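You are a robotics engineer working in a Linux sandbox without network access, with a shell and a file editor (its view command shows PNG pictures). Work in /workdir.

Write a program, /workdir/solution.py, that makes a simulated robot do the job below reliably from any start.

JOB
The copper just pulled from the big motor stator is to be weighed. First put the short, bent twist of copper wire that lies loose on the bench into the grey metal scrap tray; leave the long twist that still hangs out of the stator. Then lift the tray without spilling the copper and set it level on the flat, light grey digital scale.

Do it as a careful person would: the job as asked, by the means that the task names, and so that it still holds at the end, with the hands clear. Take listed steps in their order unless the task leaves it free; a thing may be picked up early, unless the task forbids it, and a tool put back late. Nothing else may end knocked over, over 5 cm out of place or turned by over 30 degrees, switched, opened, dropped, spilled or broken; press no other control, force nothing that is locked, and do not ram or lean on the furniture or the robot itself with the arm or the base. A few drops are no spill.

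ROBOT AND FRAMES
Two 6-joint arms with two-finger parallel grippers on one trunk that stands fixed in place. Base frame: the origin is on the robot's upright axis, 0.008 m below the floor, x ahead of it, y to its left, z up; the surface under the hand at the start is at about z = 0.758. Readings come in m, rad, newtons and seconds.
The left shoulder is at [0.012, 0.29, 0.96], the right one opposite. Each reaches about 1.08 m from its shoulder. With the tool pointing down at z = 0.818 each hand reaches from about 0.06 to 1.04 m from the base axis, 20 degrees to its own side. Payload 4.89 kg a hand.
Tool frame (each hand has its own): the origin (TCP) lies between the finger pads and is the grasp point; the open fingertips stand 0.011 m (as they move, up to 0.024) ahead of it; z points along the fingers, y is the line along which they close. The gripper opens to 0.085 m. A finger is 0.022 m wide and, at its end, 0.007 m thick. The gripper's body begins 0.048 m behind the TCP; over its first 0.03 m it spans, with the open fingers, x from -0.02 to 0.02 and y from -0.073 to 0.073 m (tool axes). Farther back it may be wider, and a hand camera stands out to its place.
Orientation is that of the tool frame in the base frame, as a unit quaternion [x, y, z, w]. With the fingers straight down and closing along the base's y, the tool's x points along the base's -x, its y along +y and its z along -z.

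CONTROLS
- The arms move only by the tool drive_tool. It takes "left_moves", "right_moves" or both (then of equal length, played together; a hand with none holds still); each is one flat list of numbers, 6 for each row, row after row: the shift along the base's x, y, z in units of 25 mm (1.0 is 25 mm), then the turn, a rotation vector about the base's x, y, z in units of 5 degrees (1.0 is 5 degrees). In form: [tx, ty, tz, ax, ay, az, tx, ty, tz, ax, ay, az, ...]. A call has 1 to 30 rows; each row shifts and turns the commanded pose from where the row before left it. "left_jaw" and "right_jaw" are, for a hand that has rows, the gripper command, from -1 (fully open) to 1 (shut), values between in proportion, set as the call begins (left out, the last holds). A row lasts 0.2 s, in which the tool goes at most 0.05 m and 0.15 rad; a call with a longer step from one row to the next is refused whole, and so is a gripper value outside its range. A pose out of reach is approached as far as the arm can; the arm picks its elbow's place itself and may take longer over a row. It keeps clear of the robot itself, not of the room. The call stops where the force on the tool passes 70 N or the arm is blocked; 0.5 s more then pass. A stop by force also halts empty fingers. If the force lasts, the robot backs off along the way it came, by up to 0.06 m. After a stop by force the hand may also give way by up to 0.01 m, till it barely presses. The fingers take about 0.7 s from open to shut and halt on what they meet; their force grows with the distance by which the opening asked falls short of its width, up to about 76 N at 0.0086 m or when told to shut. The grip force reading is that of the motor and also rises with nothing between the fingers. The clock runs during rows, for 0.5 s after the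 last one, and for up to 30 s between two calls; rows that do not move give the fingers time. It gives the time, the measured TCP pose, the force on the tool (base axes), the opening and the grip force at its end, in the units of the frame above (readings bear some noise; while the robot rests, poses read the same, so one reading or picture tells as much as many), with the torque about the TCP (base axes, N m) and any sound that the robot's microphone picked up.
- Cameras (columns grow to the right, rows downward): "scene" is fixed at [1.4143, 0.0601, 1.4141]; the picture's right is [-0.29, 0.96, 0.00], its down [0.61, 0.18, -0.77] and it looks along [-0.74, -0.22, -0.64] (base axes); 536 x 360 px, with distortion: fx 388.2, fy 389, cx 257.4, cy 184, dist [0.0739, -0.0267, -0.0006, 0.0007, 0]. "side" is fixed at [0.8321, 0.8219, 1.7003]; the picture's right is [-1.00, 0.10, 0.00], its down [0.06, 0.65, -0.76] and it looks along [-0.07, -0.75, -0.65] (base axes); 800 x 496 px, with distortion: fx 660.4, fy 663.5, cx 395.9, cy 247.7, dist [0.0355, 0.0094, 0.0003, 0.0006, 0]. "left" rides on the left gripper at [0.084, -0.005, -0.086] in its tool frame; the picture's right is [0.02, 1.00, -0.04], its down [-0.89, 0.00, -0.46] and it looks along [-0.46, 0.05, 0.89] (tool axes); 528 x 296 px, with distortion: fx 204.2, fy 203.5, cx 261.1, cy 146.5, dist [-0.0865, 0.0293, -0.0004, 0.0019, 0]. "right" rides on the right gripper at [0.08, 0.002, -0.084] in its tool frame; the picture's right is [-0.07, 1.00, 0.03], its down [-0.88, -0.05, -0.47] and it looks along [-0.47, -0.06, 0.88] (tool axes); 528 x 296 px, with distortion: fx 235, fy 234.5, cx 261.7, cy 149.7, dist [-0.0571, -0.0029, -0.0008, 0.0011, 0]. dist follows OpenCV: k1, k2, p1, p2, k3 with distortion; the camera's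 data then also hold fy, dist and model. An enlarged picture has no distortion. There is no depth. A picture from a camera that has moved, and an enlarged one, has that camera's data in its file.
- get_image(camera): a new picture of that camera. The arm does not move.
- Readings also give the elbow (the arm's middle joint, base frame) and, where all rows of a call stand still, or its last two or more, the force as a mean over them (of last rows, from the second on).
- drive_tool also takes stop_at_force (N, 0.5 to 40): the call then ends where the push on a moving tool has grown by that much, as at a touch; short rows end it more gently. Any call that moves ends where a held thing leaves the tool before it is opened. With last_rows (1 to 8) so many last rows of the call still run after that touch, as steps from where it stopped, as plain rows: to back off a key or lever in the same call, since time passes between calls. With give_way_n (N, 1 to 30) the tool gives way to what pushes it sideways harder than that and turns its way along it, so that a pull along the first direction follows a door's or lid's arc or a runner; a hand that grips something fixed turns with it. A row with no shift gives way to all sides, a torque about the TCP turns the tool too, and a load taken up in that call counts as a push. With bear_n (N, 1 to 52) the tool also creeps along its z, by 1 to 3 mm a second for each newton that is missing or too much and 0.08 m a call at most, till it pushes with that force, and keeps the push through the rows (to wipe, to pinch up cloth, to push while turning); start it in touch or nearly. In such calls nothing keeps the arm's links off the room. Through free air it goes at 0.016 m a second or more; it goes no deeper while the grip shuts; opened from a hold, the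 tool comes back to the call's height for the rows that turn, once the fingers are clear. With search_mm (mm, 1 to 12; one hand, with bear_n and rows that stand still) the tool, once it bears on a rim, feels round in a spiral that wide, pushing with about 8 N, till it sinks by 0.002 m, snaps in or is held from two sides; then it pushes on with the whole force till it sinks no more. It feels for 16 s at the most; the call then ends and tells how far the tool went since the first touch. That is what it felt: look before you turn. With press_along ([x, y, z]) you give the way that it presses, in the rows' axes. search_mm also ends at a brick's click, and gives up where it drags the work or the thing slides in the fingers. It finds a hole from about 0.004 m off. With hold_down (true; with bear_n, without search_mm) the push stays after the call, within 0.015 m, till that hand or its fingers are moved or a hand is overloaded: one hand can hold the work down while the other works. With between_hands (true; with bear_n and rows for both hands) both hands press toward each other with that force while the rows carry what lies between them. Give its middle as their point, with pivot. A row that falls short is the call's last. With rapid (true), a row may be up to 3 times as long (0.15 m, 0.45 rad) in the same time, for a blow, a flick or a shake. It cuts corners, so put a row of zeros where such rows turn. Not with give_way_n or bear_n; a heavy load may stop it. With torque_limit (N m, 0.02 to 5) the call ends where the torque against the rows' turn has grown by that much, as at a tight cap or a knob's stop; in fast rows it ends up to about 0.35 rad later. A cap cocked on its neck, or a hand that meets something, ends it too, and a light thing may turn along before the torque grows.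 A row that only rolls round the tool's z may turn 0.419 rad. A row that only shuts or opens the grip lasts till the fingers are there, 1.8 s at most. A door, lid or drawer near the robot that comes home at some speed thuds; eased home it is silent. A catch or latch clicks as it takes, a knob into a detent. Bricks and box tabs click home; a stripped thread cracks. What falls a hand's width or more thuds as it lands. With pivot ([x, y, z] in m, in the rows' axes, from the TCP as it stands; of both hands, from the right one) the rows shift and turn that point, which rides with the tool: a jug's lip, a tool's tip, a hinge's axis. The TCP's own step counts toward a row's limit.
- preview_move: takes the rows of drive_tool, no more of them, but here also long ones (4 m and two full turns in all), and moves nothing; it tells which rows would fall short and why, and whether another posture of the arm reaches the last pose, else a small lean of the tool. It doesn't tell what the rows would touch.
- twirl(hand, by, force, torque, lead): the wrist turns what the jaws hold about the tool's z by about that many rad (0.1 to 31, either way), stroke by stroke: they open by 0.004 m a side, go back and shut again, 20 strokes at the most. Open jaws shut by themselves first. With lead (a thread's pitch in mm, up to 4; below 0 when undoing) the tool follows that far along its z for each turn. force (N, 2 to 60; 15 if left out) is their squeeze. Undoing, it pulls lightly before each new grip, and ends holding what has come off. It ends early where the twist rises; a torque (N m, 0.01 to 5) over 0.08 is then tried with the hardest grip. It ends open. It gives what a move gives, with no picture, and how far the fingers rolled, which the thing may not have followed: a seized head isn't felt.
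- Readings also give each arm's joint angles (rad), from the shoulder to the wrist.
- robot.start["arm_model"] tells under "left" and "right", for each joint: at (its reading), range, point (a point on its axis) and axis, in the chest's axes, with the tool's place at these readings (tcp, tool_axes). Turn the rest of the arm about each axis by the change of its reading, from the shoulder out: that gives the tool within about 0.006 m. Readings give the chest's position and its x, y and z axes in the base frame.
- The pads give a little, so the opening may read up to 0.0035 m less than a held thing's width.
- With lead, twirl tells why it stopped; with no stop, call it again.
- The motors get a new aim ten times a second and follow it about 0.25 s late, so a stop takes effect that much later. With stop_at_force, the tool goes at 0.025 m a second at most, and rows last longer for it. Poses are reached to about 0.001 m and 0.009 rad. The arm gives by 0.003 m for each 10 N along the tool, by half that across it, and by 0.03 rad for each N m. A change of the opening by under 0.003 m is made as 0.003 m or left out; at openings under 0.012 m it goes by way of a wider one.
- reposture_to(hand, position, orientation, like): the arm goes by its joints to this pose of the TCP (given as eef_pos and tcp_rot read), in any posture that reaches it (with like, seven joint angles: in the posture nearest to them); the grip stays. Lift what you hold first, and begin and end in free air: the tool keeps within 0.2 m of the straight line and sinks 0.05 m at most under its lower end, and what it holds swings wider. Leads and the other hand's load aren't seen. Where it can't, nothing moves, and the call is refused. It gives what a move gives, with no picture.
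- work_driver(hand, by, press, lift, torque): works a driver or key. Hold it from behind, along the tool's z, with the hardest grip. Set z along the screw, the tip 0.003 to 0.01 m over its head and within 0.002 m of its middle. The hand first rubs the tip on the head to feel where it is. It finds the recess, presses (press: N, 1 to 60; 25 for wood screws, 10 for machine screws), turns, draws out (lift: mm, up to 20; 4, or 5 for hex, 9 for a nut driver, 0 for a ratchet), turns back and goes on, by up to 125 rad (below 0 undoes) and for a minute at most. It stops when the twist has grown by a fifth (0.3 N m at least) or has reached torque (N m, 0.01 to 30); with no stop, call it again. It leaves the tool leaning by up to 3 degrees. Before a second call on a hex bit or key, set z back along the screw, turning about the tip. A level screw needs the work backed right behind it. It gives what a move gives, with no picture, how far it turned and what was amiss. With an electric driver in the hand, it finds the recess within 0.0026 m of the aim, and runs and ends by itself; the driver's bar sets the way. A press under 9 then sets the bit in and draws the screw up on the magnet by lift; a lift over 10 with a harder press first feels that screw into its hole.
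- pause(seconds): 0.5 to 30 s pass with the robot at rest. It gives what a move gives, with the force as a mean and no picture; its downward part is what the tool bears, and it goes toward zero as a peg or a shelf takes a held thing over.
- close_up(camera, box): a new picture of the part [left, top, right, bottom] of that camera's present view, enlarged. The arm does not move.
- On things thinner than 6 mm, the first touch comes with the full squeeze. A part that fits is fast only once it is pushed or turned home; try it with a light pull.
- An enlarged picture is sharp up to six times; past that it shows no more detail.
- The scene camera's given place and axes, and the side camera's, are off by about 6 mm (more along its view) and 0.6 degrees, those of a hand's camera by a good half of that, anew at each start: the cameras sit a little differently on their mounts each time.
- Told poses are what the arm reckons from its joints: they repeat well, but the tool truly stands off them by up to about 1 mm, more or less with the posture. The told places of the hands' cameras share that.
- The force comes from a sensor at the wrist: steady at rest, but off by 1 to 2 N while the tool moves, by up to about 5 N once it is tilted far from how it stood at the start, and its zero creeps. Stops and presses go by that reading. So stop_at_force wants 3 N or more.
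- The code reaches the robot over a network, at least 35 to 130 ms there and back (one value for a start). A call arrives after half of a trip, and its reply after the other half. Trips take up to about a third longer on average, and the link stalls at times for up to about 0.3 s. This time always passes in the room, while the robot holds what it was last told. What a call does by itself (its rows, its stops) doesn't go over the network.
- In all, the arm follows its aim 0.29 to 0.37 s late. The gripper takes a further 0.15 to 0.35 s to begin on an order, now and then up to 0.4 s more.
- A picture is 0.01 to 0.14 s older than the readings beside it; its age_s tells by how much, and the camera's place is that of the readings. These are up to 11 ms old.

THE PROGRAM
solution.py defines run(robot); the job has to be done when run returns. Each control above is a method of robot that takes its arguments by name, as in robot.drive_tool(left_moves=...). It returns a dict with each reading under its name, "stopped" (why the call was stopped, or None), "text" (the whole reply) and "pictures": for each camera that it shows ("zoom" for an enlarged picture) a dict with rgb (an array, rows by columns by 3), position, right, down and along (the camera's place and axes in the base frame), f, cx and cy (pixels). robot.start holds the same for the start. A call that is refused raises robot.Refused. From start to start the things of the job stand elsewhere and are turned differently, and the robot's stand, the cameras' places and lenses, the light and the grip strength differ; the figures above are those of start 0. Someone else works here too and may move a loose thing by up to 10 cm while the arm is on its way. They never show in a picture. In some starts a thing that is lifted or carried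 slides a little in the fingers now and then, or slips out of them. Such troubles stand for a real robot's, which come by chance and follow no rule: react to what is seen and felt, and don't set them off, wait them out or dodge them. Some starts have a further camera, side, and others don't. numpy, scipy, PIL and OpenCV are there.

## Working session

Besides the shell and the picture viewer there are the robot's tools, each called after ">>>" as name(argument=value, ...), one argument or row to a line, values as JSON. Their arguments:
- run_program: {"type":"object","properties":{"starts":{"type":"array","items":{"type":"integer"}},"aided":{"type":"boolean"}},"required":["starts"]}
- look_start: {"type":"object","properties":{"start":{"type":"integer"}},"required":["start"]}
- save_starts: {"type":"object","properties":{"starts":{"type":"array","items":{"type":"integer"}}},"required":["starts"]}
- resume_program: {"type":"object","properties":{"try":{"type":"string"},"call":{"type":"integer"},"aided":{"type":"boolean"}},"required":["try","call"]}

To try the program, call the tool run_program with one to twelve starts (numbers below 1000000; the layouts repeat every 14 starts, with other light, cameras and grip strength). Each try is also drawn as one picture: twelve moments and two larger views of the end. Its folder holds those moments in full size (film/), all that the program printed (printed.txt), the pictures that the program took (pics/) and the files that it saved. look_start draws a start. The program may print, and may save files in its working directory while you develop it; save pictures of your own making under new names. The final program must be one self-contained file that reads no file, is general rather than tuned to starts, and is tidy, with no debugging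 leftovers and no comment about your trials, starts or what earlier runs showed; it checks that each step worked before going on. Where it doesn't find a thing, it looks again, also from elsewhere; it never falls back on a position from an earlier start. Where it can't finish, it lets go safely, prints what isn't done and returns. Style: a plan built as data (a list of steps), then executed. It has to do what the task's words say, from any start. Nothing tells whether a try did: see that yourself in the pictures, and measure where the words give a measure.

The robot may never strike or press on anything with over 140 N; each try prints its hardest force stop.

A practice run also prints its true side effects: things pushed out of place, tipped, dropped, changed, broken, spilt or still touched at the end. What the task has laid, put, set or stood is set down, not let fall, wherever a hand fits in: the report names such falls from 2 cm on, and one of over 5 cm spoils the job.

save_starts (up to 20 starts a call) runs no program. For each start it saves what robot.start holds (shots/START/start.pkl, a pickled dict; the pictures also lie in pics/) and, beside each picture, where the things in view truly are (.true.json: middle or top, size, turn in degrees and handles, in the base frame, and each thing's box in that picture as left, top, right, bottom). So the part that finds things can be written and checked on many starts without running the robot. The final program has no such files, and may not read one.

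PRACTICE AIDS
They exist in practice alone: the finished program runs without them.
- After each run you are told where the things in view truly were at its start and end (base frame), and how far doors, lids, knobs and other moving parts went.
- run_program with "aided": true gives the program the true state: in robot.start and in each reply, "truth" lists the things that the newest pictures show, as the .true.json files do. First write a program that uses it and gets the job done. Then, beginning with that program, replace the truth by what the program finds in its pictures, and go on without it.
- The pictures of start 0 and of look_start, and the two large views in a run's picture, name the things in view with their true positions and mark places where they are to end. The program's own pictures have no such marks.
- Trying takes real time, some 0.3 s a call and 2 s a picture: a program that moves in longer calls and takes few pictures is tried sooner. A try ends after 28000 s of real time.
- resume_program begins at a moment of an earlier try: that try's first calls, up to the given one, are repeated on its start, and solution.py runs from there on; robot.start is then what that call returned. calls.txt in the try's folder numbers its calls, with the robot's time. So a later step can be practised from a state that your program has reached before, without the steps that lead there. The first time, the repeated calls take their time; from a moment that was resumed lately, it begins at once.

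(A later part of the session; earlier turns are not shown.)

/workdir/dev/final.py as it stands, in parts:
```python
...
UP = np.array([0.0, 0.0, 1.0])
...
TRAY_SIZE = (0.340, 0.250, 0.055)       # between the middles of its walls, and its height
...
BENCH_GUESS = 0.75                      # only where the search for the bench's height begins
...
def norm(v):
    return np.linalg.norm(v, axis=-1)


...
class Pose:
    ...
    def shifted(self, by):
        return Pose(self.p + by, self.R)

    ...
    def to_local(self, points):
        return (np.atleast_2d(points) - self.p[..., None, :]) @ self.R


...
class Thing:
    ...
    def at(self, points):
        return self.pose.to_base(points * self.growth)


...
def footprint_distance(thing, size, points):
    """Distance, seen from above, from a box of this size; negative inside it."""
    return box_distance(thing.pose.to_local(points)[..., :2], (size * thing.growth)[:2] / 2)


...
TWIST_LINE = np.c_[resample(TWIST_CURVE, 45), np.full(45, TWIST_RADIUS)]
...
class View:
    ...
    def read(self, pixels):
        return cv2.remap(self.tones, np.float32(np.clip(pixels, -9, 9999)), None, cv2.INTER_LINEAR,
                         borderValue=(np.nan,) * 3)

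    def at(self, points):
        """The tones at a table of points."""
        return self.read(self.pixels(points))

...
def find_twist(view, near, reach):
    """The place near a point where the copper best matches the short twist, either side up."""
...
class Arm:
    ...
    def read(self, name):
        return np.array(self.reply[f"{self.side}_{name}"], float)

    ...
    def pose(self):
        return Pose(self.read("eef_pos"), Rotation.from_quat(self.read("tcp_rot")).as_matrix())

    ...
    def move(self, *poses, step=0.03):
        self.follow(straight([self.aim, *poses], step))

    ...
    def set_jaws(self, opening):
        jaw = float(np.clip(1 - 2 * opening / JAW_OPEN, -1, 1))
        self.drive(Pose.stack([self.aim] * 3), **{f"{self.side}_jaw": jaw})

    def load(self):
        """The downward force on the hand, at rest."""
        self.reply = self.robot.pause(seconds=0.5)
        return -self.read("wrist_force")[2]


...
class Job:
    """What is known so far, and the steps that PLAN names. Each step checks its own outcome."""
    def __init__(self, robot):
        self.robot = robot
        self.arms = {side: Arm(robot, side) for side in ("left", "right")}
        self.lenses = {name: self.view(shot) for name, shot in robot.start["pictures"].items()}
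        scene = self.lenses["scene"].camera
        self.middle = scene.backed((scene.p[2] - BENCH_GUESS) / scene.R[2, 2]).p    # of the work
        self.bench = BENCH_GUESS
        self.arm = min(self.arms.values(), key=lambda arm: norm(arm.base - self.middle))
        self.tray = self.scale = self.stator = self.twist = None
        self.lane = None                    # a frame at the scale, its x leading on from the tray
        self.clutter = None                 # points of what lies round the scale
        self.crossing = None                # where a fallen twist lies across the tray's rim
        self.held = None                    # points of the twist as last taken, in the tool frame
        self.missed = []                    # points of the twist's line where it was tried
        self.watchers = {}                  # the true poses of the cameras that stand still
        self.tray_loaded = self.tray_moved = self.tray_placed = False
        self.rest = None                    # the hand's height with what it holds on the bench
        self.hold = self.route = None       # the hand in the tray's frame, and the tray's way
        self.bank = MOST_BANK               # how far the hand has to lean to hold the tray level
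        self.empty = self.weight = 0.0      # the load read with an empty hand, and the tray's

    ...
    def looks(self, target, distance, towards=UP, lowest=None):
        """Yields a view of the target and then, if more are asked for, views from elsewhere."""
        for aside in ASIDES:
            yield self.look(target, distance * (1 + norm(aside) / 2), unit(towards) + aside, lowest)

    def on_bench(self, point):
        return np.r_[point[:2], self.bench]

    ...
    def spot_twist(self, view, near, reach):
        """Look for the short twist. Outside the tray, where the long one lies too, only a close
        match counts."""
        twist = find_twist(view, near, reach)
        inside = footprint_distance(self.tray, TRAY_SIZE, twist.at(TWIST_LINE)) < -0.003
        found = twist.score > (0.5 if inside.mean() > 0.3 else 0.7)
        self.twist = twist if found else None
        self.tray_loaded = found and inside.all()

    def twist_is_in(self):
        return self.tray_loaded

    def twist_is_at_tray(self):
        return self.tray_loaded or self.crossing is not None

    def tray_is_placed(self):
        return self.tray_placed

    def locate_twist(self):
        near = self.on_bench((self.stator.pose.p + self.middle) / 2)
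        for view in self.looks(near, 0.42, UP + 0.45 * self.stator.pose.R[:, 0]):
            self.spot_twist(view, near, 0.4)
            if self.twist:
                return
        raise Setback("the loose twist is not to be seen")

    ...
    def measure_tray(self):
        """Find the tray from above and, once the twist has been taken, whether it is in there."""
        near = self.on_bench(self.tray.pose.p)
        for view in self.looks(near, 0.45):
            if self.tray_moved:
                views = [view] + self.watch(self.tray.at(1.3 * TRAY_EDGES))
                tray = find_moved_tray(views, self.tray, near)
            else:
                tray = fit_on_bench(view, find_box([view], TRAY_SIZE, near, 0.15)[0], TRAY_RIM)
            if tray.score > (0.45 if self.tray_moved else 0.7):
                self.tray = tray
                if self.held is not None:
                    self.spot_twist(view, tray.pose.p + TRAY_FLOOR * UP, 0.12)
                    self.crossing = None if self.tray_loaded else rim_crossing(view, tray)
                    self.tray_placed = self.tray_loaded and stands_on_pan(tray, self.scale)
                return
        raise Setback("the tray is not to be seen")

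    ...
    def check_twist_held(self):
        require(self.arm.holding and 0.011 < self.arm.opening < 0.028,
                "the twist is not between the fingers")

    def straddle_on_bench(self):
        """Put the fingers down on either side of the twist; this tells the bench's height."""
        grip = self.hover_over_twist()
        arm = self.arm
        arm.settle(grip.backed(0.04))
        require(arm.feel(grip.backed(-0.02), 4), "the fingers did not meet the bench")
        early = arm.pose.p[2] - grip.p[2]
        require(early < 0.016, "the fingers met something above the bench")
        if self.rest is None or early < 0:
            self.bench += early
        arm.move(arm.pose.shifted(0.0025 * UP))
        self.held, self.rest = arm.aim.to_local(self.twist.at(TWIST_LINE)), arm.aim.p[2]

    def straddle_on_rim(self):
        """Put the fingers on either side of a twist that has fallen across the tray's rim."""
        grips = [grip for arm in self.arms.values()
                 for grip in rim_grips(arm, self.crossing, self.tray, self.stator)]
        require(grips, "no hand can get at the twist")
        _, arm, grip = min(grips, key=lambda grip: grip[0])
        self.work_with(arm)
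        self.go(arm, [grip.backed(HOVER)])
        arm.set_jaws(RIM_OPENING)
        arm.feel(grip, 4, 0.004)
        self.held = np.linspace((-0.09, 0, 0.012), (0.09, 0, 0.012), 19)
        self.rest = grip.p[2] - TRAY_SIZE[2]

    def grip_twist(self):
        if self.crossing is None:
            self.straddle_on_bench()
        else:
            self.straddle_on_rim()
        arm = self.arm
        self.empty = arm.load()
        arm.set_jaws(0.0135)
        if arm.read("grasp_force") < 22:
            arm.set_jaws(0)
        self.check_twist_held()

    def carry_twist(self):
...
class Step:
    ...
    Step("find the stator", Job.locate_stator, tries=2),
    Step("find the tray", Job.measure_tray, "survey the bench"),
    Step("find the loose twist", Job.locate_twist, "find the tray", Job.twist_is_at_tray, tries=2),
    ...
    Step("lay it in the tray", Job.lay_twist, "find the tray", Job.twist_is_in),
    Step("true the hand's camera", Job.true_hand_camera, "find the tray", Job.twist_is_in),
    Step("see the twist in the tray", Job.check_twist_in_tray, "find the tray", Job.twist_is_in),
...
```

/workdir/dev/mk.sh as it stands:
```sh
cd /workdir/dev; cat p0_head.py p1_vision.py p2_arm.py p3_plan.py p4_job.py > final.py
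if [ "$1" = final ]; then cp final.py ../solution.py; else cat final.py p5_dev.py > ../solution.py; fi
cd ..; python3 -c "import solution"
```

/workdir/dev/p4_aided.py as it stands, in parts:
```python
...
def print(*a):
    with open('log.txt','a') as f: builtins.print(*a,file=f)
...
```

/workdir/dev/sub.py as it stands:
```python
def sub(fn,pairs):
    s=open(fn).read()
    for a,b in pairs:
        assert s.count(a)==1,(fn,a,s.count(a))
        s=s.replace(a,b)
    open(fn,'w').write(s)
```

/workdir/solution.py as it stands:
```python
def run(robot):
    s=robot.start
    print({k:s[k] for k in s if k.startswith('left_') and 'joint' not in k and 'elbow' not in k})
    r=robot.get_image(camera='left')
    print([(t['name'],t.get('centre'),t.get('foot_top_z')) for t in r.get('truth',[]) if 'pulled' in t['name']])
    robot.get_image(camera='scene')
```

>>> resume_program(
  try="028_start304",
  call=63,
  aided=true,
)

```text
start 304: the program ran to its end; ended at 121 s after 2 calls; force stops 0; side effects: loose coil is still touched; picture: runs/031_start304/film.png
truly, at the start (base frame, m): pulled copper coil middle [0.389, 0.888, 0.752]; copper scrap tray top [0.123, 0.979, 0.746], turned -47.0 degrees; copper scrap tray middle [0.123, 0.979, 0.771], turned -47.0 degrees; scrap scale pan top [0.411, 0.62, 0.761], turned 30.0 degrees; scrap scale middle [0.42, 0.604, 0.752], turned 30.0 degrees; scrap scale tare button middle [0.511, 0.558, 0.762], slid to -0.0 (shut 0.0, open 0.002); press ram middle [0.691, 0.256, 0.845], slid to -0.0 (shut 0.0, open 0.038); flat screwdriver middle [0.577, 0.613, 0.755], turned 106.0 degrees; steel bar middle [0.431, 0.781, 0.749], turned 31.0 degrees; press lever middle [0.638, 0.339, 0.922], turned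 to -0.0 degrees (shut 0.0, open 100.0); 21 mm shim ring middle [0.659, 0.581, 0.745], turned -57.0 degrees; rubber sealing ring middle [0.669, 0.483, 0.746], turned -47.0 degrees; bolt and nut middle [0.648, 0.405, 0.751], turned -74.0 degrees; half drawn copper coil middle [0.578, 0.841, 0.779]; bolt and nut middle [0.681, 0.425, 0.751], turned -69.0 degrees
truly, at the end (base frame, m): pulled copper coil middle [0.374, 0.887, 0.752]; copper scrap tray top [0.123, 0.979, 0.746], turned -47.0 degrees; copper scrap tray middle [0.123, 0.979, 0.771], turned -47.0 degrees; scrap scale pan top [0.411, 0.62, 0.761], turned 30.0 degrees; steel bar middle [0.431, 0.781, 0.749], turned 31.0 degrees; half drawn copper coil middle [0.578, 0.841, 0.779]; scrap scale middle [0.42, 0.604, 0.752], turned 30.0 degrees; burnt copper coil middle [0.467, 1.074, 0.835]; burnt copper coil middle [0.501, 1.073, 0.813]; scrap scale tare button middle [0.511, 0.558, 0.762], slid to -0.0 (shut 0.0, open 0.002); motor stator middle [0.563, 1.053, 0.952], turned -18.0 degrees; burnt copper coil middle [0.641, 1.034, 0.867]; burnt copper coil middle [0.639, 1.023, 0.94]; burnt copper coil middle [0.596, 1.045, 0.989]; flat screwdriver middle [0.577, 0.613, 0.755], turned 106.0 degrees; 21 mm shim ring middle [0.659, 0.581, 0.745], turned -57.0 degrees
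truly, parts that move: scrap scale tare button slides from 0 (shut) to 2 (open) mm: -0 at the start, -0 to -0 on the way, -0 at the end; press ram slides from 0 (shut) to 38 (open) mm: -0 at the start, -0 to -0 on the way, -0 at the end; press lever turns from 0 (shut) to 100 (open) degrees: -0 at the start, -0 to -0 on the way, -0 at the end
{'left_eef_pos': [0.3503, 0.8465, 0.7853], 'left_tcp_rot': [-0.635, 0.765, 0.065, 0.082], 'left_wrist_force': [2.5, 1.2, 3.2], 'left_mean force': [2.14, 0.94, 3.0], 'left_moment': [-0.2, 0.16, 0.06], 'left_gripper_width': 0.0, 'left_grasp_force': 24.9}
[('pulled copper coil', [0.374, 0.887, 0.752], None)]
```

>>> resume_program(
  try="028_start304",
  call=76,
  aided=true,
)

```text
start 304: the program ran to its end; ended at 149 s after 2 calls; force stops 0; side effects: the hand isn't clear of scrap tray; picture: runs/032_start304/film.png
truly, at the start (base frame, m): pulled copper coil middle [0.389, 0.888, 0.752]; copper scrap tray top [0.123, 0.979, 0.746], turned -47.0 degrees; copper scrap tray middle [0.123, 0.979, 0.771], turned -47.0 degrees; scrap scale pan top [0.411, 0.62, 0.761], turned 30.0 degrees; scrap scale middle [0.42, 0.604, 0.752], turned 30.0 degrees; scrap scale tare button middle [0.511, 0.558, 0.762], slid to -0.0 (shut 0.0, open 0.002); press ram middle [0.691, 0.256, 0.845], slid to -0.0 (shut 0.0, open 0.038); flat screwdriver middle [0.577, 0.613, 0.755], turned 106.0 degrees; steel bar middle [0.431, 0.781, 0.749], turned 31.0 degrees; press lever middle [0.638, 0.339, 0.922], turned to -0.0 degrees (shut 0.0, open 100.0); 21 mm shim ring middle [0.659, 0.581, 0.745], turned -57.0 degrees; rubber sealing ring middle [0.669, 0.483, 0.746], turned -47.0 degrees; bolt and nut middle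 [0.648, 0.405, 0.751], turned -74.0 degrees; half drawn copper coil middle [0.578, 0.841, 0.779]; bolt and nut middle [0.681, 0.425, 0.751], turned -69.0 degrees
truly, at the end (base frame, m): pulled copper coil middle [0.374, 0.887, 0.752]; copper scrap tray top [0.123, 0.979, 0.746], turned -47.0 degrees; copper scrap tray middle [0.123, 0.979, 0.771], turned -47.0 degrees; scrap scale pan top [0.411, 0.62, 0.761], turned 30.0 degrees; small stator middle [-0.111, 1.195, 0.822], turned -47.0 degrees; torn cardboard middle [-0.116, 1.197, 0.745], turned -47.0 degrees; bearing housing middle [0.113, 1.254, 0.779], turned -47.0 degrees
truly, parts that move: scrap scale tare button slides from 0 (shut) to 2 (open) mm: -0 at the start, -0 to -0 on the way, -0 at the end; press ram slides from 0 (shut) to 38 (open) mm: -0 at the start, -0 to -0 on the way, -0 at the end; press lever turns from 0 (shut) to 100 (open) degrees: -0 at the start, -0 to -0 on the way, -0 at the end
{'left_eef_pos': [-0.0249, 0.9442, 0.8358], 'left_tcp_rot': [-0.362, 0.932, 0.001, -0.001], 'left_wrist_force': [0.7, 0.0, 1.2], 'left_mean force': [0.55, 0.19, 1.07], 'left_moment': [-0.01, 0.1, 0.0], 'left_gripper_width': 0.0, 'left_grasp_force': 26.2}
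[('pulled copper coil', [0.374, 0.887, 0.752], None)]
```

```bash
cd /workdir; sh dev/mk.sh final; grep -n "def rim_crossing" -A32 dev/p1_vision.py; grep -n "def find_twist" -B22 -A36 dev/p1_vision.py; ls runs/028_start304/pics | grep png | tr '\n' ' '
```

```text
275:def rim_crossing(view, tray):
276-    """The point of the tray's rim that copper lies across, or None."""
277-    plane = Plane(tray.pose.p + TRAY_SIZE[2] * UP, 0.25, 0.002)
278-    on_rim = np.abs(footprint_distance(tray, TRAY_SIZE, plane.points)) < plane.cell / 2
279-    _, place, score = plane.peaks((on_rim * blur(copper_on(plane, view), 2))[None], 1)[0]
280-    return place if score > 0.72 else None
281-
282-
283-def find_stator(views, near, reach, yaws):
284-    """The stator, by the dark ring of its open end. The smaller the reach, the finer the search."""
285-    plane = Plane(near, reach, reach / 24)
286-    places, band = plane.points.reshape(-1, 1, 3), 0.003 + plane.cell / 2
287-    rings = np.concatenate([mouth_ring(MOUTH_RADIUS + out, 24) for out in (-band, band)])
288-    scores = np.zeros((len(yaws), len(places)))
289-    for view in views:
290-        dark = np.nanmedian(view.tones[..., LIGHT]) - 0.5
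291-        towards = unit(view.camera.p - places[:, 0] - STATOR_RADIUS * UP)
292-        for score, yaw in zip(scores, yaws):
293-            light = view.at(places + Pose.level((0, 0, 0), yaw).to_base(rings))[..., LIGHT]
294-            inside, outside = np.split(light, 2, 1)
295-            match = np.tanh(0.7 * (outside - inside)) - 0.4 * np.maximum(inside - dark, 0)
296-            score += (towards @ heading(yaw) > 0.1) * np.nan_to_num(match).mean(1)
297-    layer, place, score = plane.peaks(scores.reshape(-1, *plane.points.shape[:2]), 1)[0]
298-    return Thing(Pose.level(place, yaws[layer]), np.ones(3), score / len(views))
299-
300-
301-def find_clutter(view, scale):
302-    """Points of what lies round the scale and is much redder or greener than the bench."""
303-    plane = Plane(scale.at(PAN_MIDDLE)[0], 0.3, 0.003)
304-    beside = footprint_distance(scale, SCALE_SIZE, plane.points)
305-    redness = view.at(plane.points)[..., REDNESS]
306-    grey, wood = np.nanpercentile(redness[beside < 0.08], (15, 80))
307-    coloured = (redness < grey - 0.4) | (redness > wood + 0.25)
232-
233-def button_darkness(view, scale):
234-    """How much darker than its surroundings the place of the scale's tare button looks."""
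235-    rings = heading(np.linspace(0, 2 * np.pi, 24)) * np.array([[[0.005]], [[0.016]]])
236-    button, around = view.at(scale.at(BUTTON_MIDDLE + rings))[..., LIGHT]
237-    return np.median(np.nan_to_num(around - button))
238-
239-
240-def facing_right(view, scale):
241-    """The scale, turned round if the view shows its tare button at the other end."""
242-    turned = Thing(scale.pose @ Pose.level((0, 0, 0), np.pi), scale.growth, scale.score)
243-    return max(scale, turned, key=lambda option: button_darkness(view, option))
244-
245-
246-def copper_on(plane, view):
247-    """From 0 to 1, how much redder than what lies round it each cell is."""
248-    redness = view.at(plane.points)[..., REDNESS]
249-    filled = np.where(np.isfinite(redness), redness, known_blur(redness, 0.02 / plane.cell))
250-    ground = ndimage.grey_opening(blur(filled, 0.002 / plane.cell), int(0.05 / plane.cell))
251-    return np.nan_to_num(np.clip((redness - ground - 0.06) / 0.2, 0, 1))
252-
253-
254:def find_twist(view, near, reach):
255-    """The place near a point where the copper best matches the short twist, either side up."""
256-    along = unit(np.gradient(TWIST_LINE, axis=0))
257-    aside = 0.019 * np.cross(UP, along)
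258-    beyond = np.linspace(0.015, 0.04, 12)[:, None]
259-    border = np.concatenate([TWIST_LINE + aside, TWIST_LINE[0] - beyond * along[0],
260-                             TWIST_LINE - aside, TWIST_LINE[-1] + beyond * along[-1]])
261-    options = list(itertools.product(np.radians(np.arange(0, 360, 8)), (1, -1)))
262-    for cell in (0.003, 0.001):
263-        plane = Plane(near + TWIST_RADIUS * UP, reach + 0.12, cell)
264-        copper = copper_on(plane, view)
265-        shapes = [Thing(Pose.level((0, 0, 0), yaw), np.array([1, side, 1]), 0.0)
266-                  for yaw, side in options]
267-        scores = [plane.mean_over(blur(copper, 0.004 / cell), shape.at(TWIST_LINE))
268-                  - plane.mean_over(copper, shape.at(border)) for shape in shapes]
269-        layer, place, score = plane.peaks(np.array(scores), 1)[0]
270-        (yaw, side), near, reach = options[layer], place - TWIST_RADIUS * UP, 0.01
271-        options = [(yaw + change, side) for change in np.radians(np.arange(-6, 6.1, 1.5))]
272-    return Thing(Pose.level(near, yaw), np.array([1, side, 1]), score)
273-
274-
275-def rim_crossing(view, tray):
276-    """The point of the tray's rim that copper lies across, or None."""
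277-    plane = Plane(tray.pose.p + TRAY_SIZE[2] * UP, 0.25, 0.002)
278-    on_rim = np.abs(footprint_distance(tray, TRAY_SIZE, plane.points)) < plane.cell / 2
279-    _, place, score = plane.peaks((on_rim * blur(copper_on(plane, view), 2))[None], 1)[0]
280-    return place if score > 0.72 else None
281-
282-
283-def find_stator(views, near, reach, yaws):
284-    """The stator, by the dark ring of its open end. The smaller the reach, the finer the search."""
285-    plane = Plane(near, reach, reach / 24)
286-    places, band = plane.points.reshape(-1, 1, 3), 0.003 + plane.cell / 2
287-    rings = np.concatenate([mouth_ring(MOUTH_RADIUS + out, 24) for out in (-band, band)])
288-    scores = np.zeros((len(yaws), len(places)))
289-    for view in views:
290-        dark = np.nanmedian(view.tones[..., LIGHT]) - 0.5
000_left.png 000_right.png 000_scene.png 000_side.png 009_zoom.png 010_zoom.png 011_zoom.png 016_zoom.png 022_zoom.png 026_zoom.png 029_zoom.png 035_zoom.png 039_zoom.png 044_zoom.png 059_zoom.png 063_zoom.png 068_zoom.png 072_zoom.png 087_zoom.png 103_zoom.png 107_zoom.png 111_zoom.png 116_zoom.png 120_zoom.png 131_zoom.png 132_zoom.png 133_zoom.png 134_zoom.png 146_zoom.png 149_zoom.png 152_zoom.png 157_zoom.png 158_zoom.png 159_zoom.png 160_zoom.png 165_zoom.png 166_zoom.png 167_zoom.png 183_zoom.png 184_zoom.png 185_zoom.png 187_zoom.png 188_zoom.png 189_zoom.png 193_zoom.png 194_zoom.png 195_zoom.png 199_zoom.png 200_zoom.png 201_zoom.png 204_zoom.png 205_zoom.png 206_zoom.png 209_zoom.png 210_zoom.png 211_zoom.png 215_zoom.png 216_zoom.png 217_zoom.png 220_zoom.png 221_zoom.png 222_zoom.png 225_zoom.png 226_zoom.png 227_zoom.png 231_zoom.png 232_zoom.png 233_zoom.png 242_zoom.png 243_zoom.png 244_zoom.png 245_zoom.png 
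```

```bash
cd /workdir; python3 - <<'E'
import cv2,numpy as np
d='runs/028_start304/pics/'
ims=[cv2.resize(cv2.imread(d+f'{n:03d}_zoom.png'),(660,370)) for n in (29,35,63,68)]
cv2.imwrite('dev/a.png',np.vstack([np.hstack(ims[:2]),np.hstack(ims[2:])]))
E
cat dev/p6_fault.py dev/mkf.sh
```

```text
# ------------------------------------------------ fault injection, development only
_drive=Spy.drive_tool; _init=Spy.__init__
def _i(s,r):
    _init(s,r); rng=np.random.default_rng(int(abs(r.start['pictures']['scene']['position'][0]*1e7+r.start['pictures']['left']['f']*1e3))+SEED)
    s.fault=FAULTS[rng.integers(len(FAULTS))]; s.count=collections.Counter(); s.rng=rng
    print('FAULT',s.fault); log('FAULT',s.fault); STATE['spy']=s
    if 'no_side' in s.fault:
        s.start=dict(r.start); s.start['pictures']={k:v for k,v in r.start['pictures'].items() if k!='side'}
def _d(s,**k):
    h='left' if 'left_moves' in k else 'right'; st=STATE['step']; s.count[st]+=1; f=s.fault
    share=None
    if st.startswith('bring it') and 'twist' in f and s.count[st]==f['twist'][0]: share=f['twist'][1]
    if st.startswith('carry it') and s.count[st]==f.get('tray'): share=s.rng.uniform(.3,1)
    if share is None: return _drive(s,**k)
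    m=k[h+'_moves']; k[h+'_moves']=m[:6*max(1,int(len(m)//6*share))]; _drive(s,**k)
    _drive(s,**{h+'_moves':[0.]*30,h+'_jaw':-.3}); r=dict(_drive(s,**{h+'_moves':[0.]*24,h+'_jaw':1. if st.startswith('carry') else .68}))
    r['stopped']='INJECTED: the held thing left the tool'; return r
Spy.__init__=_i; Spy.drive_tool=_d
def _belief(st,key,names):
    f=st.action
    def g(job):
        s=STATE['spy']
        for name in names:
            if s.fault.get(key)==name and not s.count[key]:
                s.count[key]=1; d=s.rng.uniform(.03,.1)*heading(s.rng.uniform(0,6.28)); log('BELIEF',name,d)
                th=getattr(job,name); th.pose=th.pose.shifted(d)
                if name=='tray' and job.tray_loaded: job.twist.pose=job.twist.pose.shifted(d)
        f(job)
    st.action=g
_belief(PLAN[11],'late',('tray','scale')); _belief(PLAN[6],'mid',('tray',))
cd /workdir/dev; sh mk.sh; echo "FAULTS=$1; SEED=${2:-0}" >> ../solution.py; cat p6_fault.py >> ../solution.py; cd ..; python3 -c "import solution"
```

View /workdir/dev/a.png

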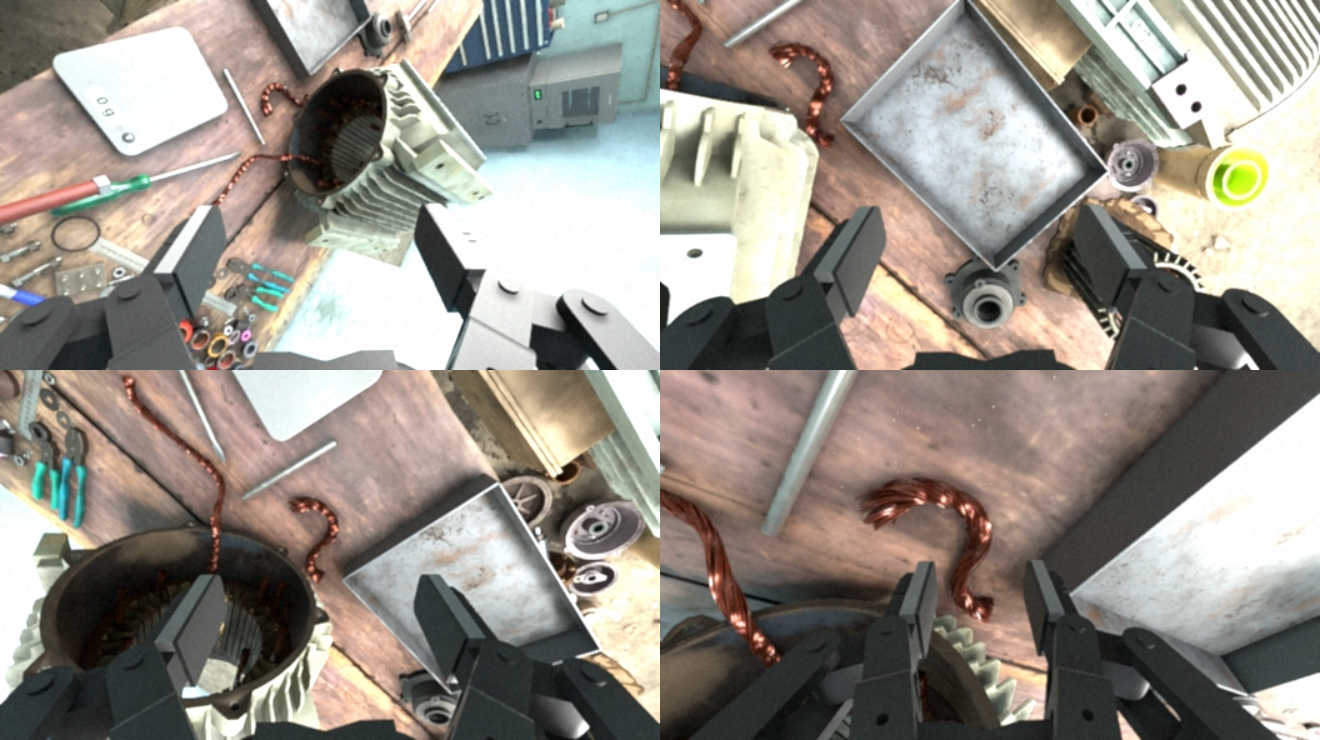

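```bash
cd /workdir; python3 - <<'E'
import cv2,json,numpy as np
d='runs/028_start304/pics/087_zoom'
im=cv2.imread(d+'.png'); j=json.load(open(d+'.json')); print({k:j[k] for k in j if k!='rgb'})
v=np.array([-0.0249,0.9442,0.8358-.0238])-j['position']; z=v@j['along']
cv2.circle(im,(int(j['cx']+j['f']*(v@j['right'])/z),int(j['cy']+j['f']*(v@j['down'])/z)),22,(255,0,0),2); cv2.imwrite('dev/a.png',im)
E
cd dev; python3 - <<'E'
from sub import sub
sub('p4_job.py',[
('''        self.bench = BENCH_GUESS
''','''        self.bench, self.bench_felt = BENCH_GUESS, False
'''),
('''    def twist_is_at_tray(self):
        return self.tray_loaded or self.crossing is not None

''',''),
('''    def locate_twist(self):
        near = self.on_bench((self.stator.pose.p + self.middle) / 2)
        for view in self.looks(near, 0.42, UP + 0.45 * self.stator.pose.R[:, 0]):
            self.spot_twist(view, near, 0.4)
            if self.twist:
                return
''','''    def locate_twist(self):
        near = self.on_bench((self.stator.pose.p + self.middle) / 2)
        for view in self.looks(near, 0.42, UP + 0.45 * self.stator.pose.R[:, 0]):
            self.spot_twist(view, near, 0.4)
            if self.twist or self.crossing is not None:
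                return
'''),
('''        """Look for the short twist. Outside the tray, where the long one lies too, only a close
        match counts."""
        twist = find_twist(view, near, reach)
        inside = footprint_distance(self.tray, TRAY_SIZE, twist.at(TWIST_LINE)) < -0.003
        found = twist.score > (0.5 if inside.mean() > 0.3 else 0.7)
        self.twist = twist if found else None
        self.tray_loaded = found and inside.all()
''','''        """Look for the short twist. Outside the tray, where the long one lies too, only a close
        match counts. If it is found there, what seemed to lie across the rim is something else."""
        twist = find_twist(view, near, reach)
        inside = footprint_distance(self.tray, TRAY_SIZE, twist.at(TWIST_LINE)) < -0.003
        found = twist.score > (0.5 if inside.mean() > 0.3 else 0.7)
        if self.crossing is not None and found and norm(twist.pose.p - self.crossing) > 0.14:
            self.crossing = None
        self.twist = twist if found else None
        self.tray_loaded = found and inside.all() and self.crossing is None
'''),
('''match counts. If it is found there, what seemed to lie across the rim is something else."""''',
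'''match counts. What seemed to lie across the rim far from it is something else."""'''),
('''                self.tray = tray
                if self.held is not None:
''','''                self.tray, self.crossing = tray, None
                if self.held is not None:
'''),
('''    def straddle_on_bench(self):
        """Put the fingers down on either side of the twist; this tells the bench's height."""
''','''    def pinch_twist(self):
        arm = self.arm
        self.empty = arm.load()
        arm.set_jaws(0.0135)
        if arm.read("grasp_force") < 22:
            arm.set_jaws(0)
        self.check_twist_held()

    def grip_on_bench(self):
        """Pinch the twist with the fingertips down on the bench, which tells the bench's height."""
'''),
('''        if self.rest is None or early < 0:
            self.bench += early
        arm.move(arm.pose.shifted(0.0025 * UP))
        self.held, self.rest = arm.aim.to_local(self.twist.at(TWIST_LINE)), arm.aim.p[2]

    def straddle_on_rim(self):
        """Put the fingers on either side of a twist that has fallen across the tray's rim."""
''','''        arm.move(arm.pose.shifted(0.0025 * UP))
        self.held, self.rest = arm.aim.to_local(self.twist.at(TWIST_LINE)), arm.aim.p[2]
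        self.pinch_twist()
        if early < 0 or not self.bench_felt:
            self.bench, self.bench_felt = self.bench + early, True

    def grip_on_rim(self):
        """Pinch a twist that has fallen across the tray's rim."""
'''),
('''        self.rest = grip.p[2] - TRAY_SIZE[2]

    def grip_twist(self):
        if self.crossing is None:
            self.straddle_on_bench()
        else:
            self.straddle_on_rim()
        arm = self.arm
        self.empty = arm.load()
        arm.set_jaws(0.0135)
        if arm.read("grasp_force") < 22:
            arm.set_jaws(0)
        self.check_twist_held()
''','''        self.rest = grip.p[2] - TRAY_SIZE[2]
        self.pinch_twist()

    def grip_twist(self):
        if self.crossing is None:
            self.grip_on_bench()
        else:
            self.grip_on_rim()
'''),
('''    Step("find the tray", Job''','''    Step("true the hand's camera", Job.true_hand_camera, "survey the bench", Job.twist_is_in),
    Step("find the tray", Job'''),
('''    Step("true the hand's camera", Job.true_hand_camera, "find the tray", Job.twist_is_in),''',
'''    Step("true the camera anew", Job.true_hand_camera, "find the tray", Job.twist_is_in),'''),
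])
sub('p6_fault.py',[("PLAN[11]","PLAN[12]"),("PLAN[6]","PLAN[7]")])
E
cd ..; sh dev/mk.sh; awk 'length>100' dev/final.py
```

```text
{'position': [0.1437, 0.9685, 1.2068], 'right': [-0.9976, 0.0058, 0.0698], 'down': [0.0192, 0.9809, 0.1939], 'along': [-0.0674, 0.1948, -0.9786], 'f': 207.3, 'cx': 259.1, 'cy': 149.6, 'age_s': 0.037}Traceback (most recent call last):
  File "<string>", line 1, in <module>
    import solution
  File "/workdir/solution.py", line 1443, in <module>
    Step("find the loose twist", Job.locate_twist, "find the tray", Job.twist_is_at_tray, tries=2),
                                                                    ^^^^^^^^^^^^^^^^^^^^
AttributeError: type object 'Job' has no attribute 'twist_is_at_tray'
```

View /workdir/dev/a.png

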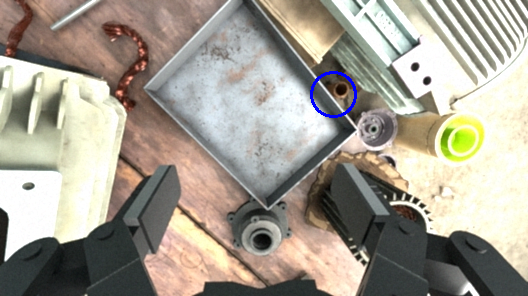

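```bash
cd /workdir; sed -i 's/Job.twist_is_at_tray/Job.twist_is_in/' dev/p4_job.py; sh dev/mkf.sh "[dict(twist=(2,0.45)),dict(twist=(2,0.3)),dict(twist=(1,0.6)),dict(twist=(2,0.55),no_side=1)]"; awk 'length>100' dev/final.py; grep -h "^FAULT" runs/02[0-3]*/printed.txt | sort | uniq -c
```

```text
      2 FAULT {'late': 'scale', 'no_side': 1}
      3 FAULT {'late': 'tray', 'no_side': 1}
      2 FAULT {'mid': 'tray', 'late': 'scale'}
      1 FAULT {'mid': 'tray', 'late': 'tray'}
```

>>> run_program(
  starts=[304,106,109,305,311,5],
  aided=true,
)

```text
start 304: the program ran to its end; ended at 294 s after 160 calls; force stops 0; side effects: none; picture: runs/033_start304/film.png
truly, at the start (base frame, m): pulled copper coil middle [0.389, 0.888, 0.752]; copper scrap tray top [0.123, 0.979, 0.746], turned -47.0 degrees; copper scrap tray middle [0.123, 0.979, 0.771], turned -47.0 degrees; scrap scale pan top [0.411, 0.62, 0.761], turned 30.0 degrees; scrap scale middle [0.42, 0.604, 0.752], turned 30.0 degrees; scrap scale tare button middle [0.511, 0.558, 0.762], slid to -0.0 (shut 0.0, open 0.002); press ram middle [0.691, 0.256, 0.845], slid to -0.0 (shut 0.0, open 0.038); flat screwdriver middle [0.577, 0.613, 0.755], turned 106.0 degrees; steel bar middle [0.431, 0.781, 0.749], turned 31.0 degrees; press lever middle [0.638, 0.339, 0.922], turned to -0.0 degrees (shut 0.0, open 100.0); 21 mm shim ring middle [0.659, 0.581, 0.745], turned -57.0 degrees; rubber sealing ring middle [0.669, 0.483, 0.746], turned -47.0 degrees; bolt and nut middle [0.648, 0.405, 0.751], turned -74.0 degrees; half drawn copper coil middle [0.578, 0.841, 0.779]; bolt and nut middle [0.681, 0.425, 0.751], turned -69.0 degrees
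truly, at the end (base frame, m): pulled copper coil middle [0.349, 0.669, 0.773]; copper scrap tray top [0.379, 0.627, 0.764], turned -115.0 degrees; copper scrap tray middle [0.379, 0.627, 0.789], turned -115.0 degrees; scrap scale pan top [0.411, 0.62, 0.761], turned 30.0 degrees; press lever middle [0.638, 0.339, 0.922], turned to -0.0 degrees (shut 0.0, open 100.0)
truly, parts that move: scrap scale tare button slides from 0 (shut) to 2 (open) mm: -0 at the start, -0 to -0 on the way, -0 at the end; press ram slides from 0 (shut) to 38 (open) mm: -0 at the start, -0 to -0 on the way, -0 at the end; press lever turns from 0 (shut) to 100 (open) degrees: -0 at the start, -0 to -0 on the way, -0 at the end
FAULT {'twist': (2, 0.55), 'no_side': 1}
bring it over the tray: the left hand did not get there (INJECTED: the held thing left the tool)
Done: the twist is in the tray, and the tray is level on the scale.

start 106: the program ran to its end; ended at 256 s after 168 calls; force stops 0; side effects: none; picture: runs/033_start106/film.png
truly, at the start (base frame, m): pulled copper coil middle [0.87, -0.448, 0.75]; copper scrap tray top [0.967, -0.184, 0.744], turned -138.0 degrees; copper scrap tray middle [0.967, -0.184, 0.769], turned -138.0 degrees; scrap scale pan top [0.593, -0.459, 0.76], turned -41.0 degrees; scrap scale middle [0.581, -0.473, 0.751], turned -41.0 degrees; scrap scale tare button middle [0.566, -0.574, 0.761], slid to -0.0 (shut 0.0, open 0.002); press lever middle [0.316, -0.686, 0.921], turned to -0.0 degrees (shut 0.0, open 100.0); flat screwdriver middle [0.592, -0.631, 0.753], turned 15.0 degrees; steel bar middle [0.762, -0.488, 0.747], turned -60.0 degrees; bolt and nut middle [0.382, -0.698, 0.75], turned -165.0 degrees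; rubber sealing ring middle [0.46, -0.72, 0.744], turned -138.0 degrees; bolt and nut middle [0.401, -0.731, 0.762], turned 17.0 degrees; 21 mm shim ring middle [0.577, -0.741, 0.743], turned -100.0 degrees
truly, at the end (base frame, m): pulled copper coil middle [0.577, -0.343, 0.771]; copper scrap tray top [0.595, -0.427, 0.762], turned 174.0 degrees; copper scrap tray middle [0.595, -0.427, 0.787], turned 174.0 degrees; scrap scale pan top [0.593, -0.459, 0.76], turned -41.0 degrees
truly, parts that move: scrap scale tare button slides from 0 (shut) to 2 (open) mm: -0 at the start, -0 to -0 on the way, -0 at the end; press lever turns from 0 (shut) to 100 (open) degrees: -0 at the start, -0 to -0 on the way, -0 at the end
FAULT {'twist': (2, 0.45)}
bring it over the tray: the right hand did not get there (INJECTED: the held thing left the tool)
Done: the twist is in the tray, and the tray is level on the scale.

start 109: the program ran to its end; ended at 281 s after 177 calls; force stops 0; side effects: none; picture: runs/033_start109/film.png
truly, at the start (base frame, m): pulled copper coil middle [0.955, -0.245, 0.755]; copper scrap tray top [1.016, 0.029, 0.749], turned -131.0 degrees; copper scrap tray middle [1.016, 0.029, 0.774], turned -131.0 degrees; scrap scale pan top [0.691, -0.311, 0.764], turned -57.0 degrees; press lever middle [0.438, -0.555, 0.925], turned to -0.0 degrees (shut 0.0, open 100.0); scrap scale tare button middle [0.634, -0.414, 0.765], slid to -0.0 (shut 0.0, open 0.002); flat screwdriver middle [0.704, -0.464, 0.758], turned 23.0 degrees; scrap scale middle [0.676, -0.321, 0.755], turned -57.0 degrees; 21 mm shim ring middle [0.671, -0.576, 0.748], turned -125.0 degrees; rubber sealing ring middle [0.585, -0.569, 0.749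], turned -131.0 degrees; bolt and nut middle [0.505, -0.557, 0.754], turned -157.0 degrees; bolt and nut middle [0.528, -0.588, 0.754], turned -152.0 degrees; bolt and nut middle [0.546, -0.62, 0.754], turned -148.0 degrees; hex nut middle [0.643, -0.642, 0.75], turned -114.0 degrees; terminal block middle [0.595, -0.644, 0.76], turned -173.0 degrees; hex bolt middle [0.648, -0.656, 0.751], turned 14.0 degrees
truly, at the end (base frame, m): pulled copper coil middle [0.649, -0.234, 0.776]; copper scrap tray top [0.703, -0.282, 0.767], turned 155.0 degrees; copper scrap tray middle [0.703, -0.282, 0.792], turned 155.0 degrees; scrap scale pan top [0.691, -0.311, 0.764], turned -57.0 degrees; press lever middle [0.438, -0.555, 0.925], turned to -0.0 degrees (shut 0.0, open 100.0)
truly, parts that move: press lever turns from 0 (shut) to 100 (open) degrees: -0 at the start, -0 to -0 on the way, -0 at the end; scrap scale tare button slides from 0 (shut) to 2 (open) mm: -0 at the start, -0 to -0 on the way, -0 at the end
FAULT {'twist': (2, 0.3)}
bring it over the tray: the right hand did not get there (INJECTED: the held thing left the tool)
Done: the twist is in the tray, and the tray is level on the scale.

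start 305: the program ran to its end; ended at 270 s after 173 calls; force stops 0; side effects: none; picture: runs/033_start305/film.png
truly, at the start (base frame, m): pulled copper coil middle [0.955, -0.245, 0.755]; copper scrap tray top [1.016, 0.029, 0.749], turned -131.0 degrees; copper scrap tray middle [1.016, 0.029, 0.774], turned -131.0 degrees; scrap scale pan top [0.691, -0.311, 0.764], turned -57.0 degrees; scrap scale middle [0.676, -0.321, 0.755], turned -57.0 degrees; scrap scale tare button middle [0.634, -0.414, 0.765], slid to -0.0 (shut 0.0, open 0.002); flat screwdriver middle [0.704, -0.464, 0.758], turned 23.0 degrees; steel bar middle [0.853, -0.299, 0.752], turned -53.0 degrees; press lever middle [0.438, -0.555, 0.925], turned to -0.0 degrees (shut 0.0, open 100.0); half drawn copper coil middle [0.931, -0.438, 0.782]; 21 mm shim ring middle [0.671, -0.576, 0.748], turned -125.0 degrees; rubber sealing ring middle [0.585, -0.569, 0.749], turned -131.0 degrees; bolt and nut middle [0.505, -0.557, 0.754], turned -157.0 degrees; bolt and nut middle [0.528, -0.588, 0.754], turned -152.0 degrees; bolt and nut middle [0.546, -0.62, 0.754], turned -148.0 degrees; hex nut middle [0.643, -0.642, 0.75], turned -114.0 degrees
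truly, at the end (base frame, m): pulled copper coil middle [0.624, -0.218, 0.776]; copper scrap tray top [0.688, -0.277, 0.767], turned 160.0 degrees; copper scrap tray middle [0.688, -0.277, 0.792], turned 160.0 degrees; scrap scale pan top [0.691, -0.311, 0.764], turned -57.0 degrees; press lever middle [0.438, -0.555, 0.925], turned to -0.0 degrees (shut 0.0, open 100.0)
truly, parts that move: scrap scale tare button slides from 0 (shut) to 2 (open) mm: -0 at the start, -0 to -0 on the way, -0 at the end; press lever turns from 0 (shut) to 100 (open) degrees: -0 at the start, -0 to -0 on the way, -0 at the end
FAULT {'twist': (2, 0.45)}
bring it over the tray: the right hand did not get there (INJECTED: the held thing left the tool)
Done: the twist is in the tray, and the tray is level on the scale.

start 311: the program ran to its end; ended at 276 s after 154 calls; force stops 0; side effects: none; picture: runs/033_start311/film.png
truly, at the start (base frame, m): pulled copper coil middle [0.444, -0.881, 0.76]; copper scrap tray top [0.69, -0.746, 0.753], turned -180.0 degrees; copper scrap tray middle [0.69, -0.746, 0.779], turned -180.0 degrees; scrap scale pan top [0.208, -0.718, 0.769], turned -104.0 degrees; scrap scale middle [0.19, -0.713, 0.76], turned -104.0 degrees; steel bar middle [0.337, -0.84, 0.756], turned -102.0 degrees
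truly, at the end (base frame, m): pulled copper coil middle [0.294, -0.732, 0.781]; copper scrap tray top [0.242, -0.714, 0.771], turned 110.0 degrees; copper scrap tray middle [0.242, -0.714, 0.797], turned 110.0 degrees; scrap scale pan top [0.208, -0.718, 0.769], turned -104.0 degrees
truly, parts that move: press lever turns from 0 (shut) to 100 (open) degrees: -0 at the start, -0 to -0 on the way, -0 at the end; scrap scale tare button slides from 0 (shut) to 2 (open) mm: -0 at the start, -0 to -0 on the way, -0 at the end
FAULT {'twist': (2, 0.55), 'no_side': 1}
bring it over the tray: the right hand did not get there (INJECTED: the held thing left the tool)
Done: the twist is in the tray, and the tray is level on the scale.

start 5: the program ran to its end; ended at 258 s after 169 calls; force stops 0; side effects: none; picture: runs/033_start5/film.png
truly, at the start (base frame, m): pulled copper coil middle [0.896, -0.39, 0.757]; copper scrap tray top [1.004, -0.131, 0.751], turned -141.0 degrees; copper scrap tray middle [1.004, -0.131, 0.776], turned -141.0 degrees; scrap scale pan top [0.616, -0.393, 0.766], turned -54.0 degrees; press lever middle [0.331, -0.603, 0.927], turned to -0.0 degrees (shut 0.0, open 100.0); scrap scale tare button middle [0.564, -0.498, 0.768], slid to -0.0 (shut 0.0, open 0.002); flat screwdriver middle [0.609, -0.56, 0.76], turned 13.0 degrees; scrap scale middle [0.601, -0.403, 0.757], turned -54.0 degrees; bolt and nut middle [0.397, -0.617, 0.757], turned -167.0 degrees; bolt and nut middle [0.415, -0.652, 0.769], turned -12.0 degrees; rubber sealing ring middle [0.473, -0.643, 0.751], turned -141.0 degrees; 21 mm shim ring middle [0.575, -0.637, 0.75], turned -128.0 degrees; bolt and nut middle [0.426, -0.687, 0.757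], turned -158.0 degrees; press ram middle [0.245, -0.65, 0.85], slid to -0.0 (shut 0.0, open 0.038); terminal block middle [0.47, -0.718, 0.762], turned 177.0 degrees; hex nut middle [0.517, -0.725, 0.752], turned -124.0 degrees
truly, at the end (base frame, m): pulled copper coil middle [0.545, -0.326, 0.778]; copper scrap tray top [0.622, -0.357, 0.769], turned 170.0 degrees; copper scrap tray middle [0.622, -0.357, 0.794], turned 170.0 degrees; scrap scale pan top [0.616, -0.393, 0.766], turned -54.0 degrees; press lever middle [0.331, -0.603, 0.927], turned to -0.0 degrees (shut 0.0, open 100.0)
truly, parts that move: press lever turns from 0 (shut) to 100 (open) degrees: -0 at the start, -0 to -0 on the way, -0 at the end; scrap scale tare button slides from 0 (shut) to 2 (open) mm: -0 at the start, -0 to -0 on the way, -0 at the end; press ram slides from 0 (shut) to 38 (open) mm: -0 at the start, -0 to -0 on the way, -0 at the end
FAULT {'twist': (1, 0.6)}
bring it over the tray: the right hand did not get there (INJECTED: the held thing left the tool)
Done: the twist is in the tray, and the tray is level on the scale.
```

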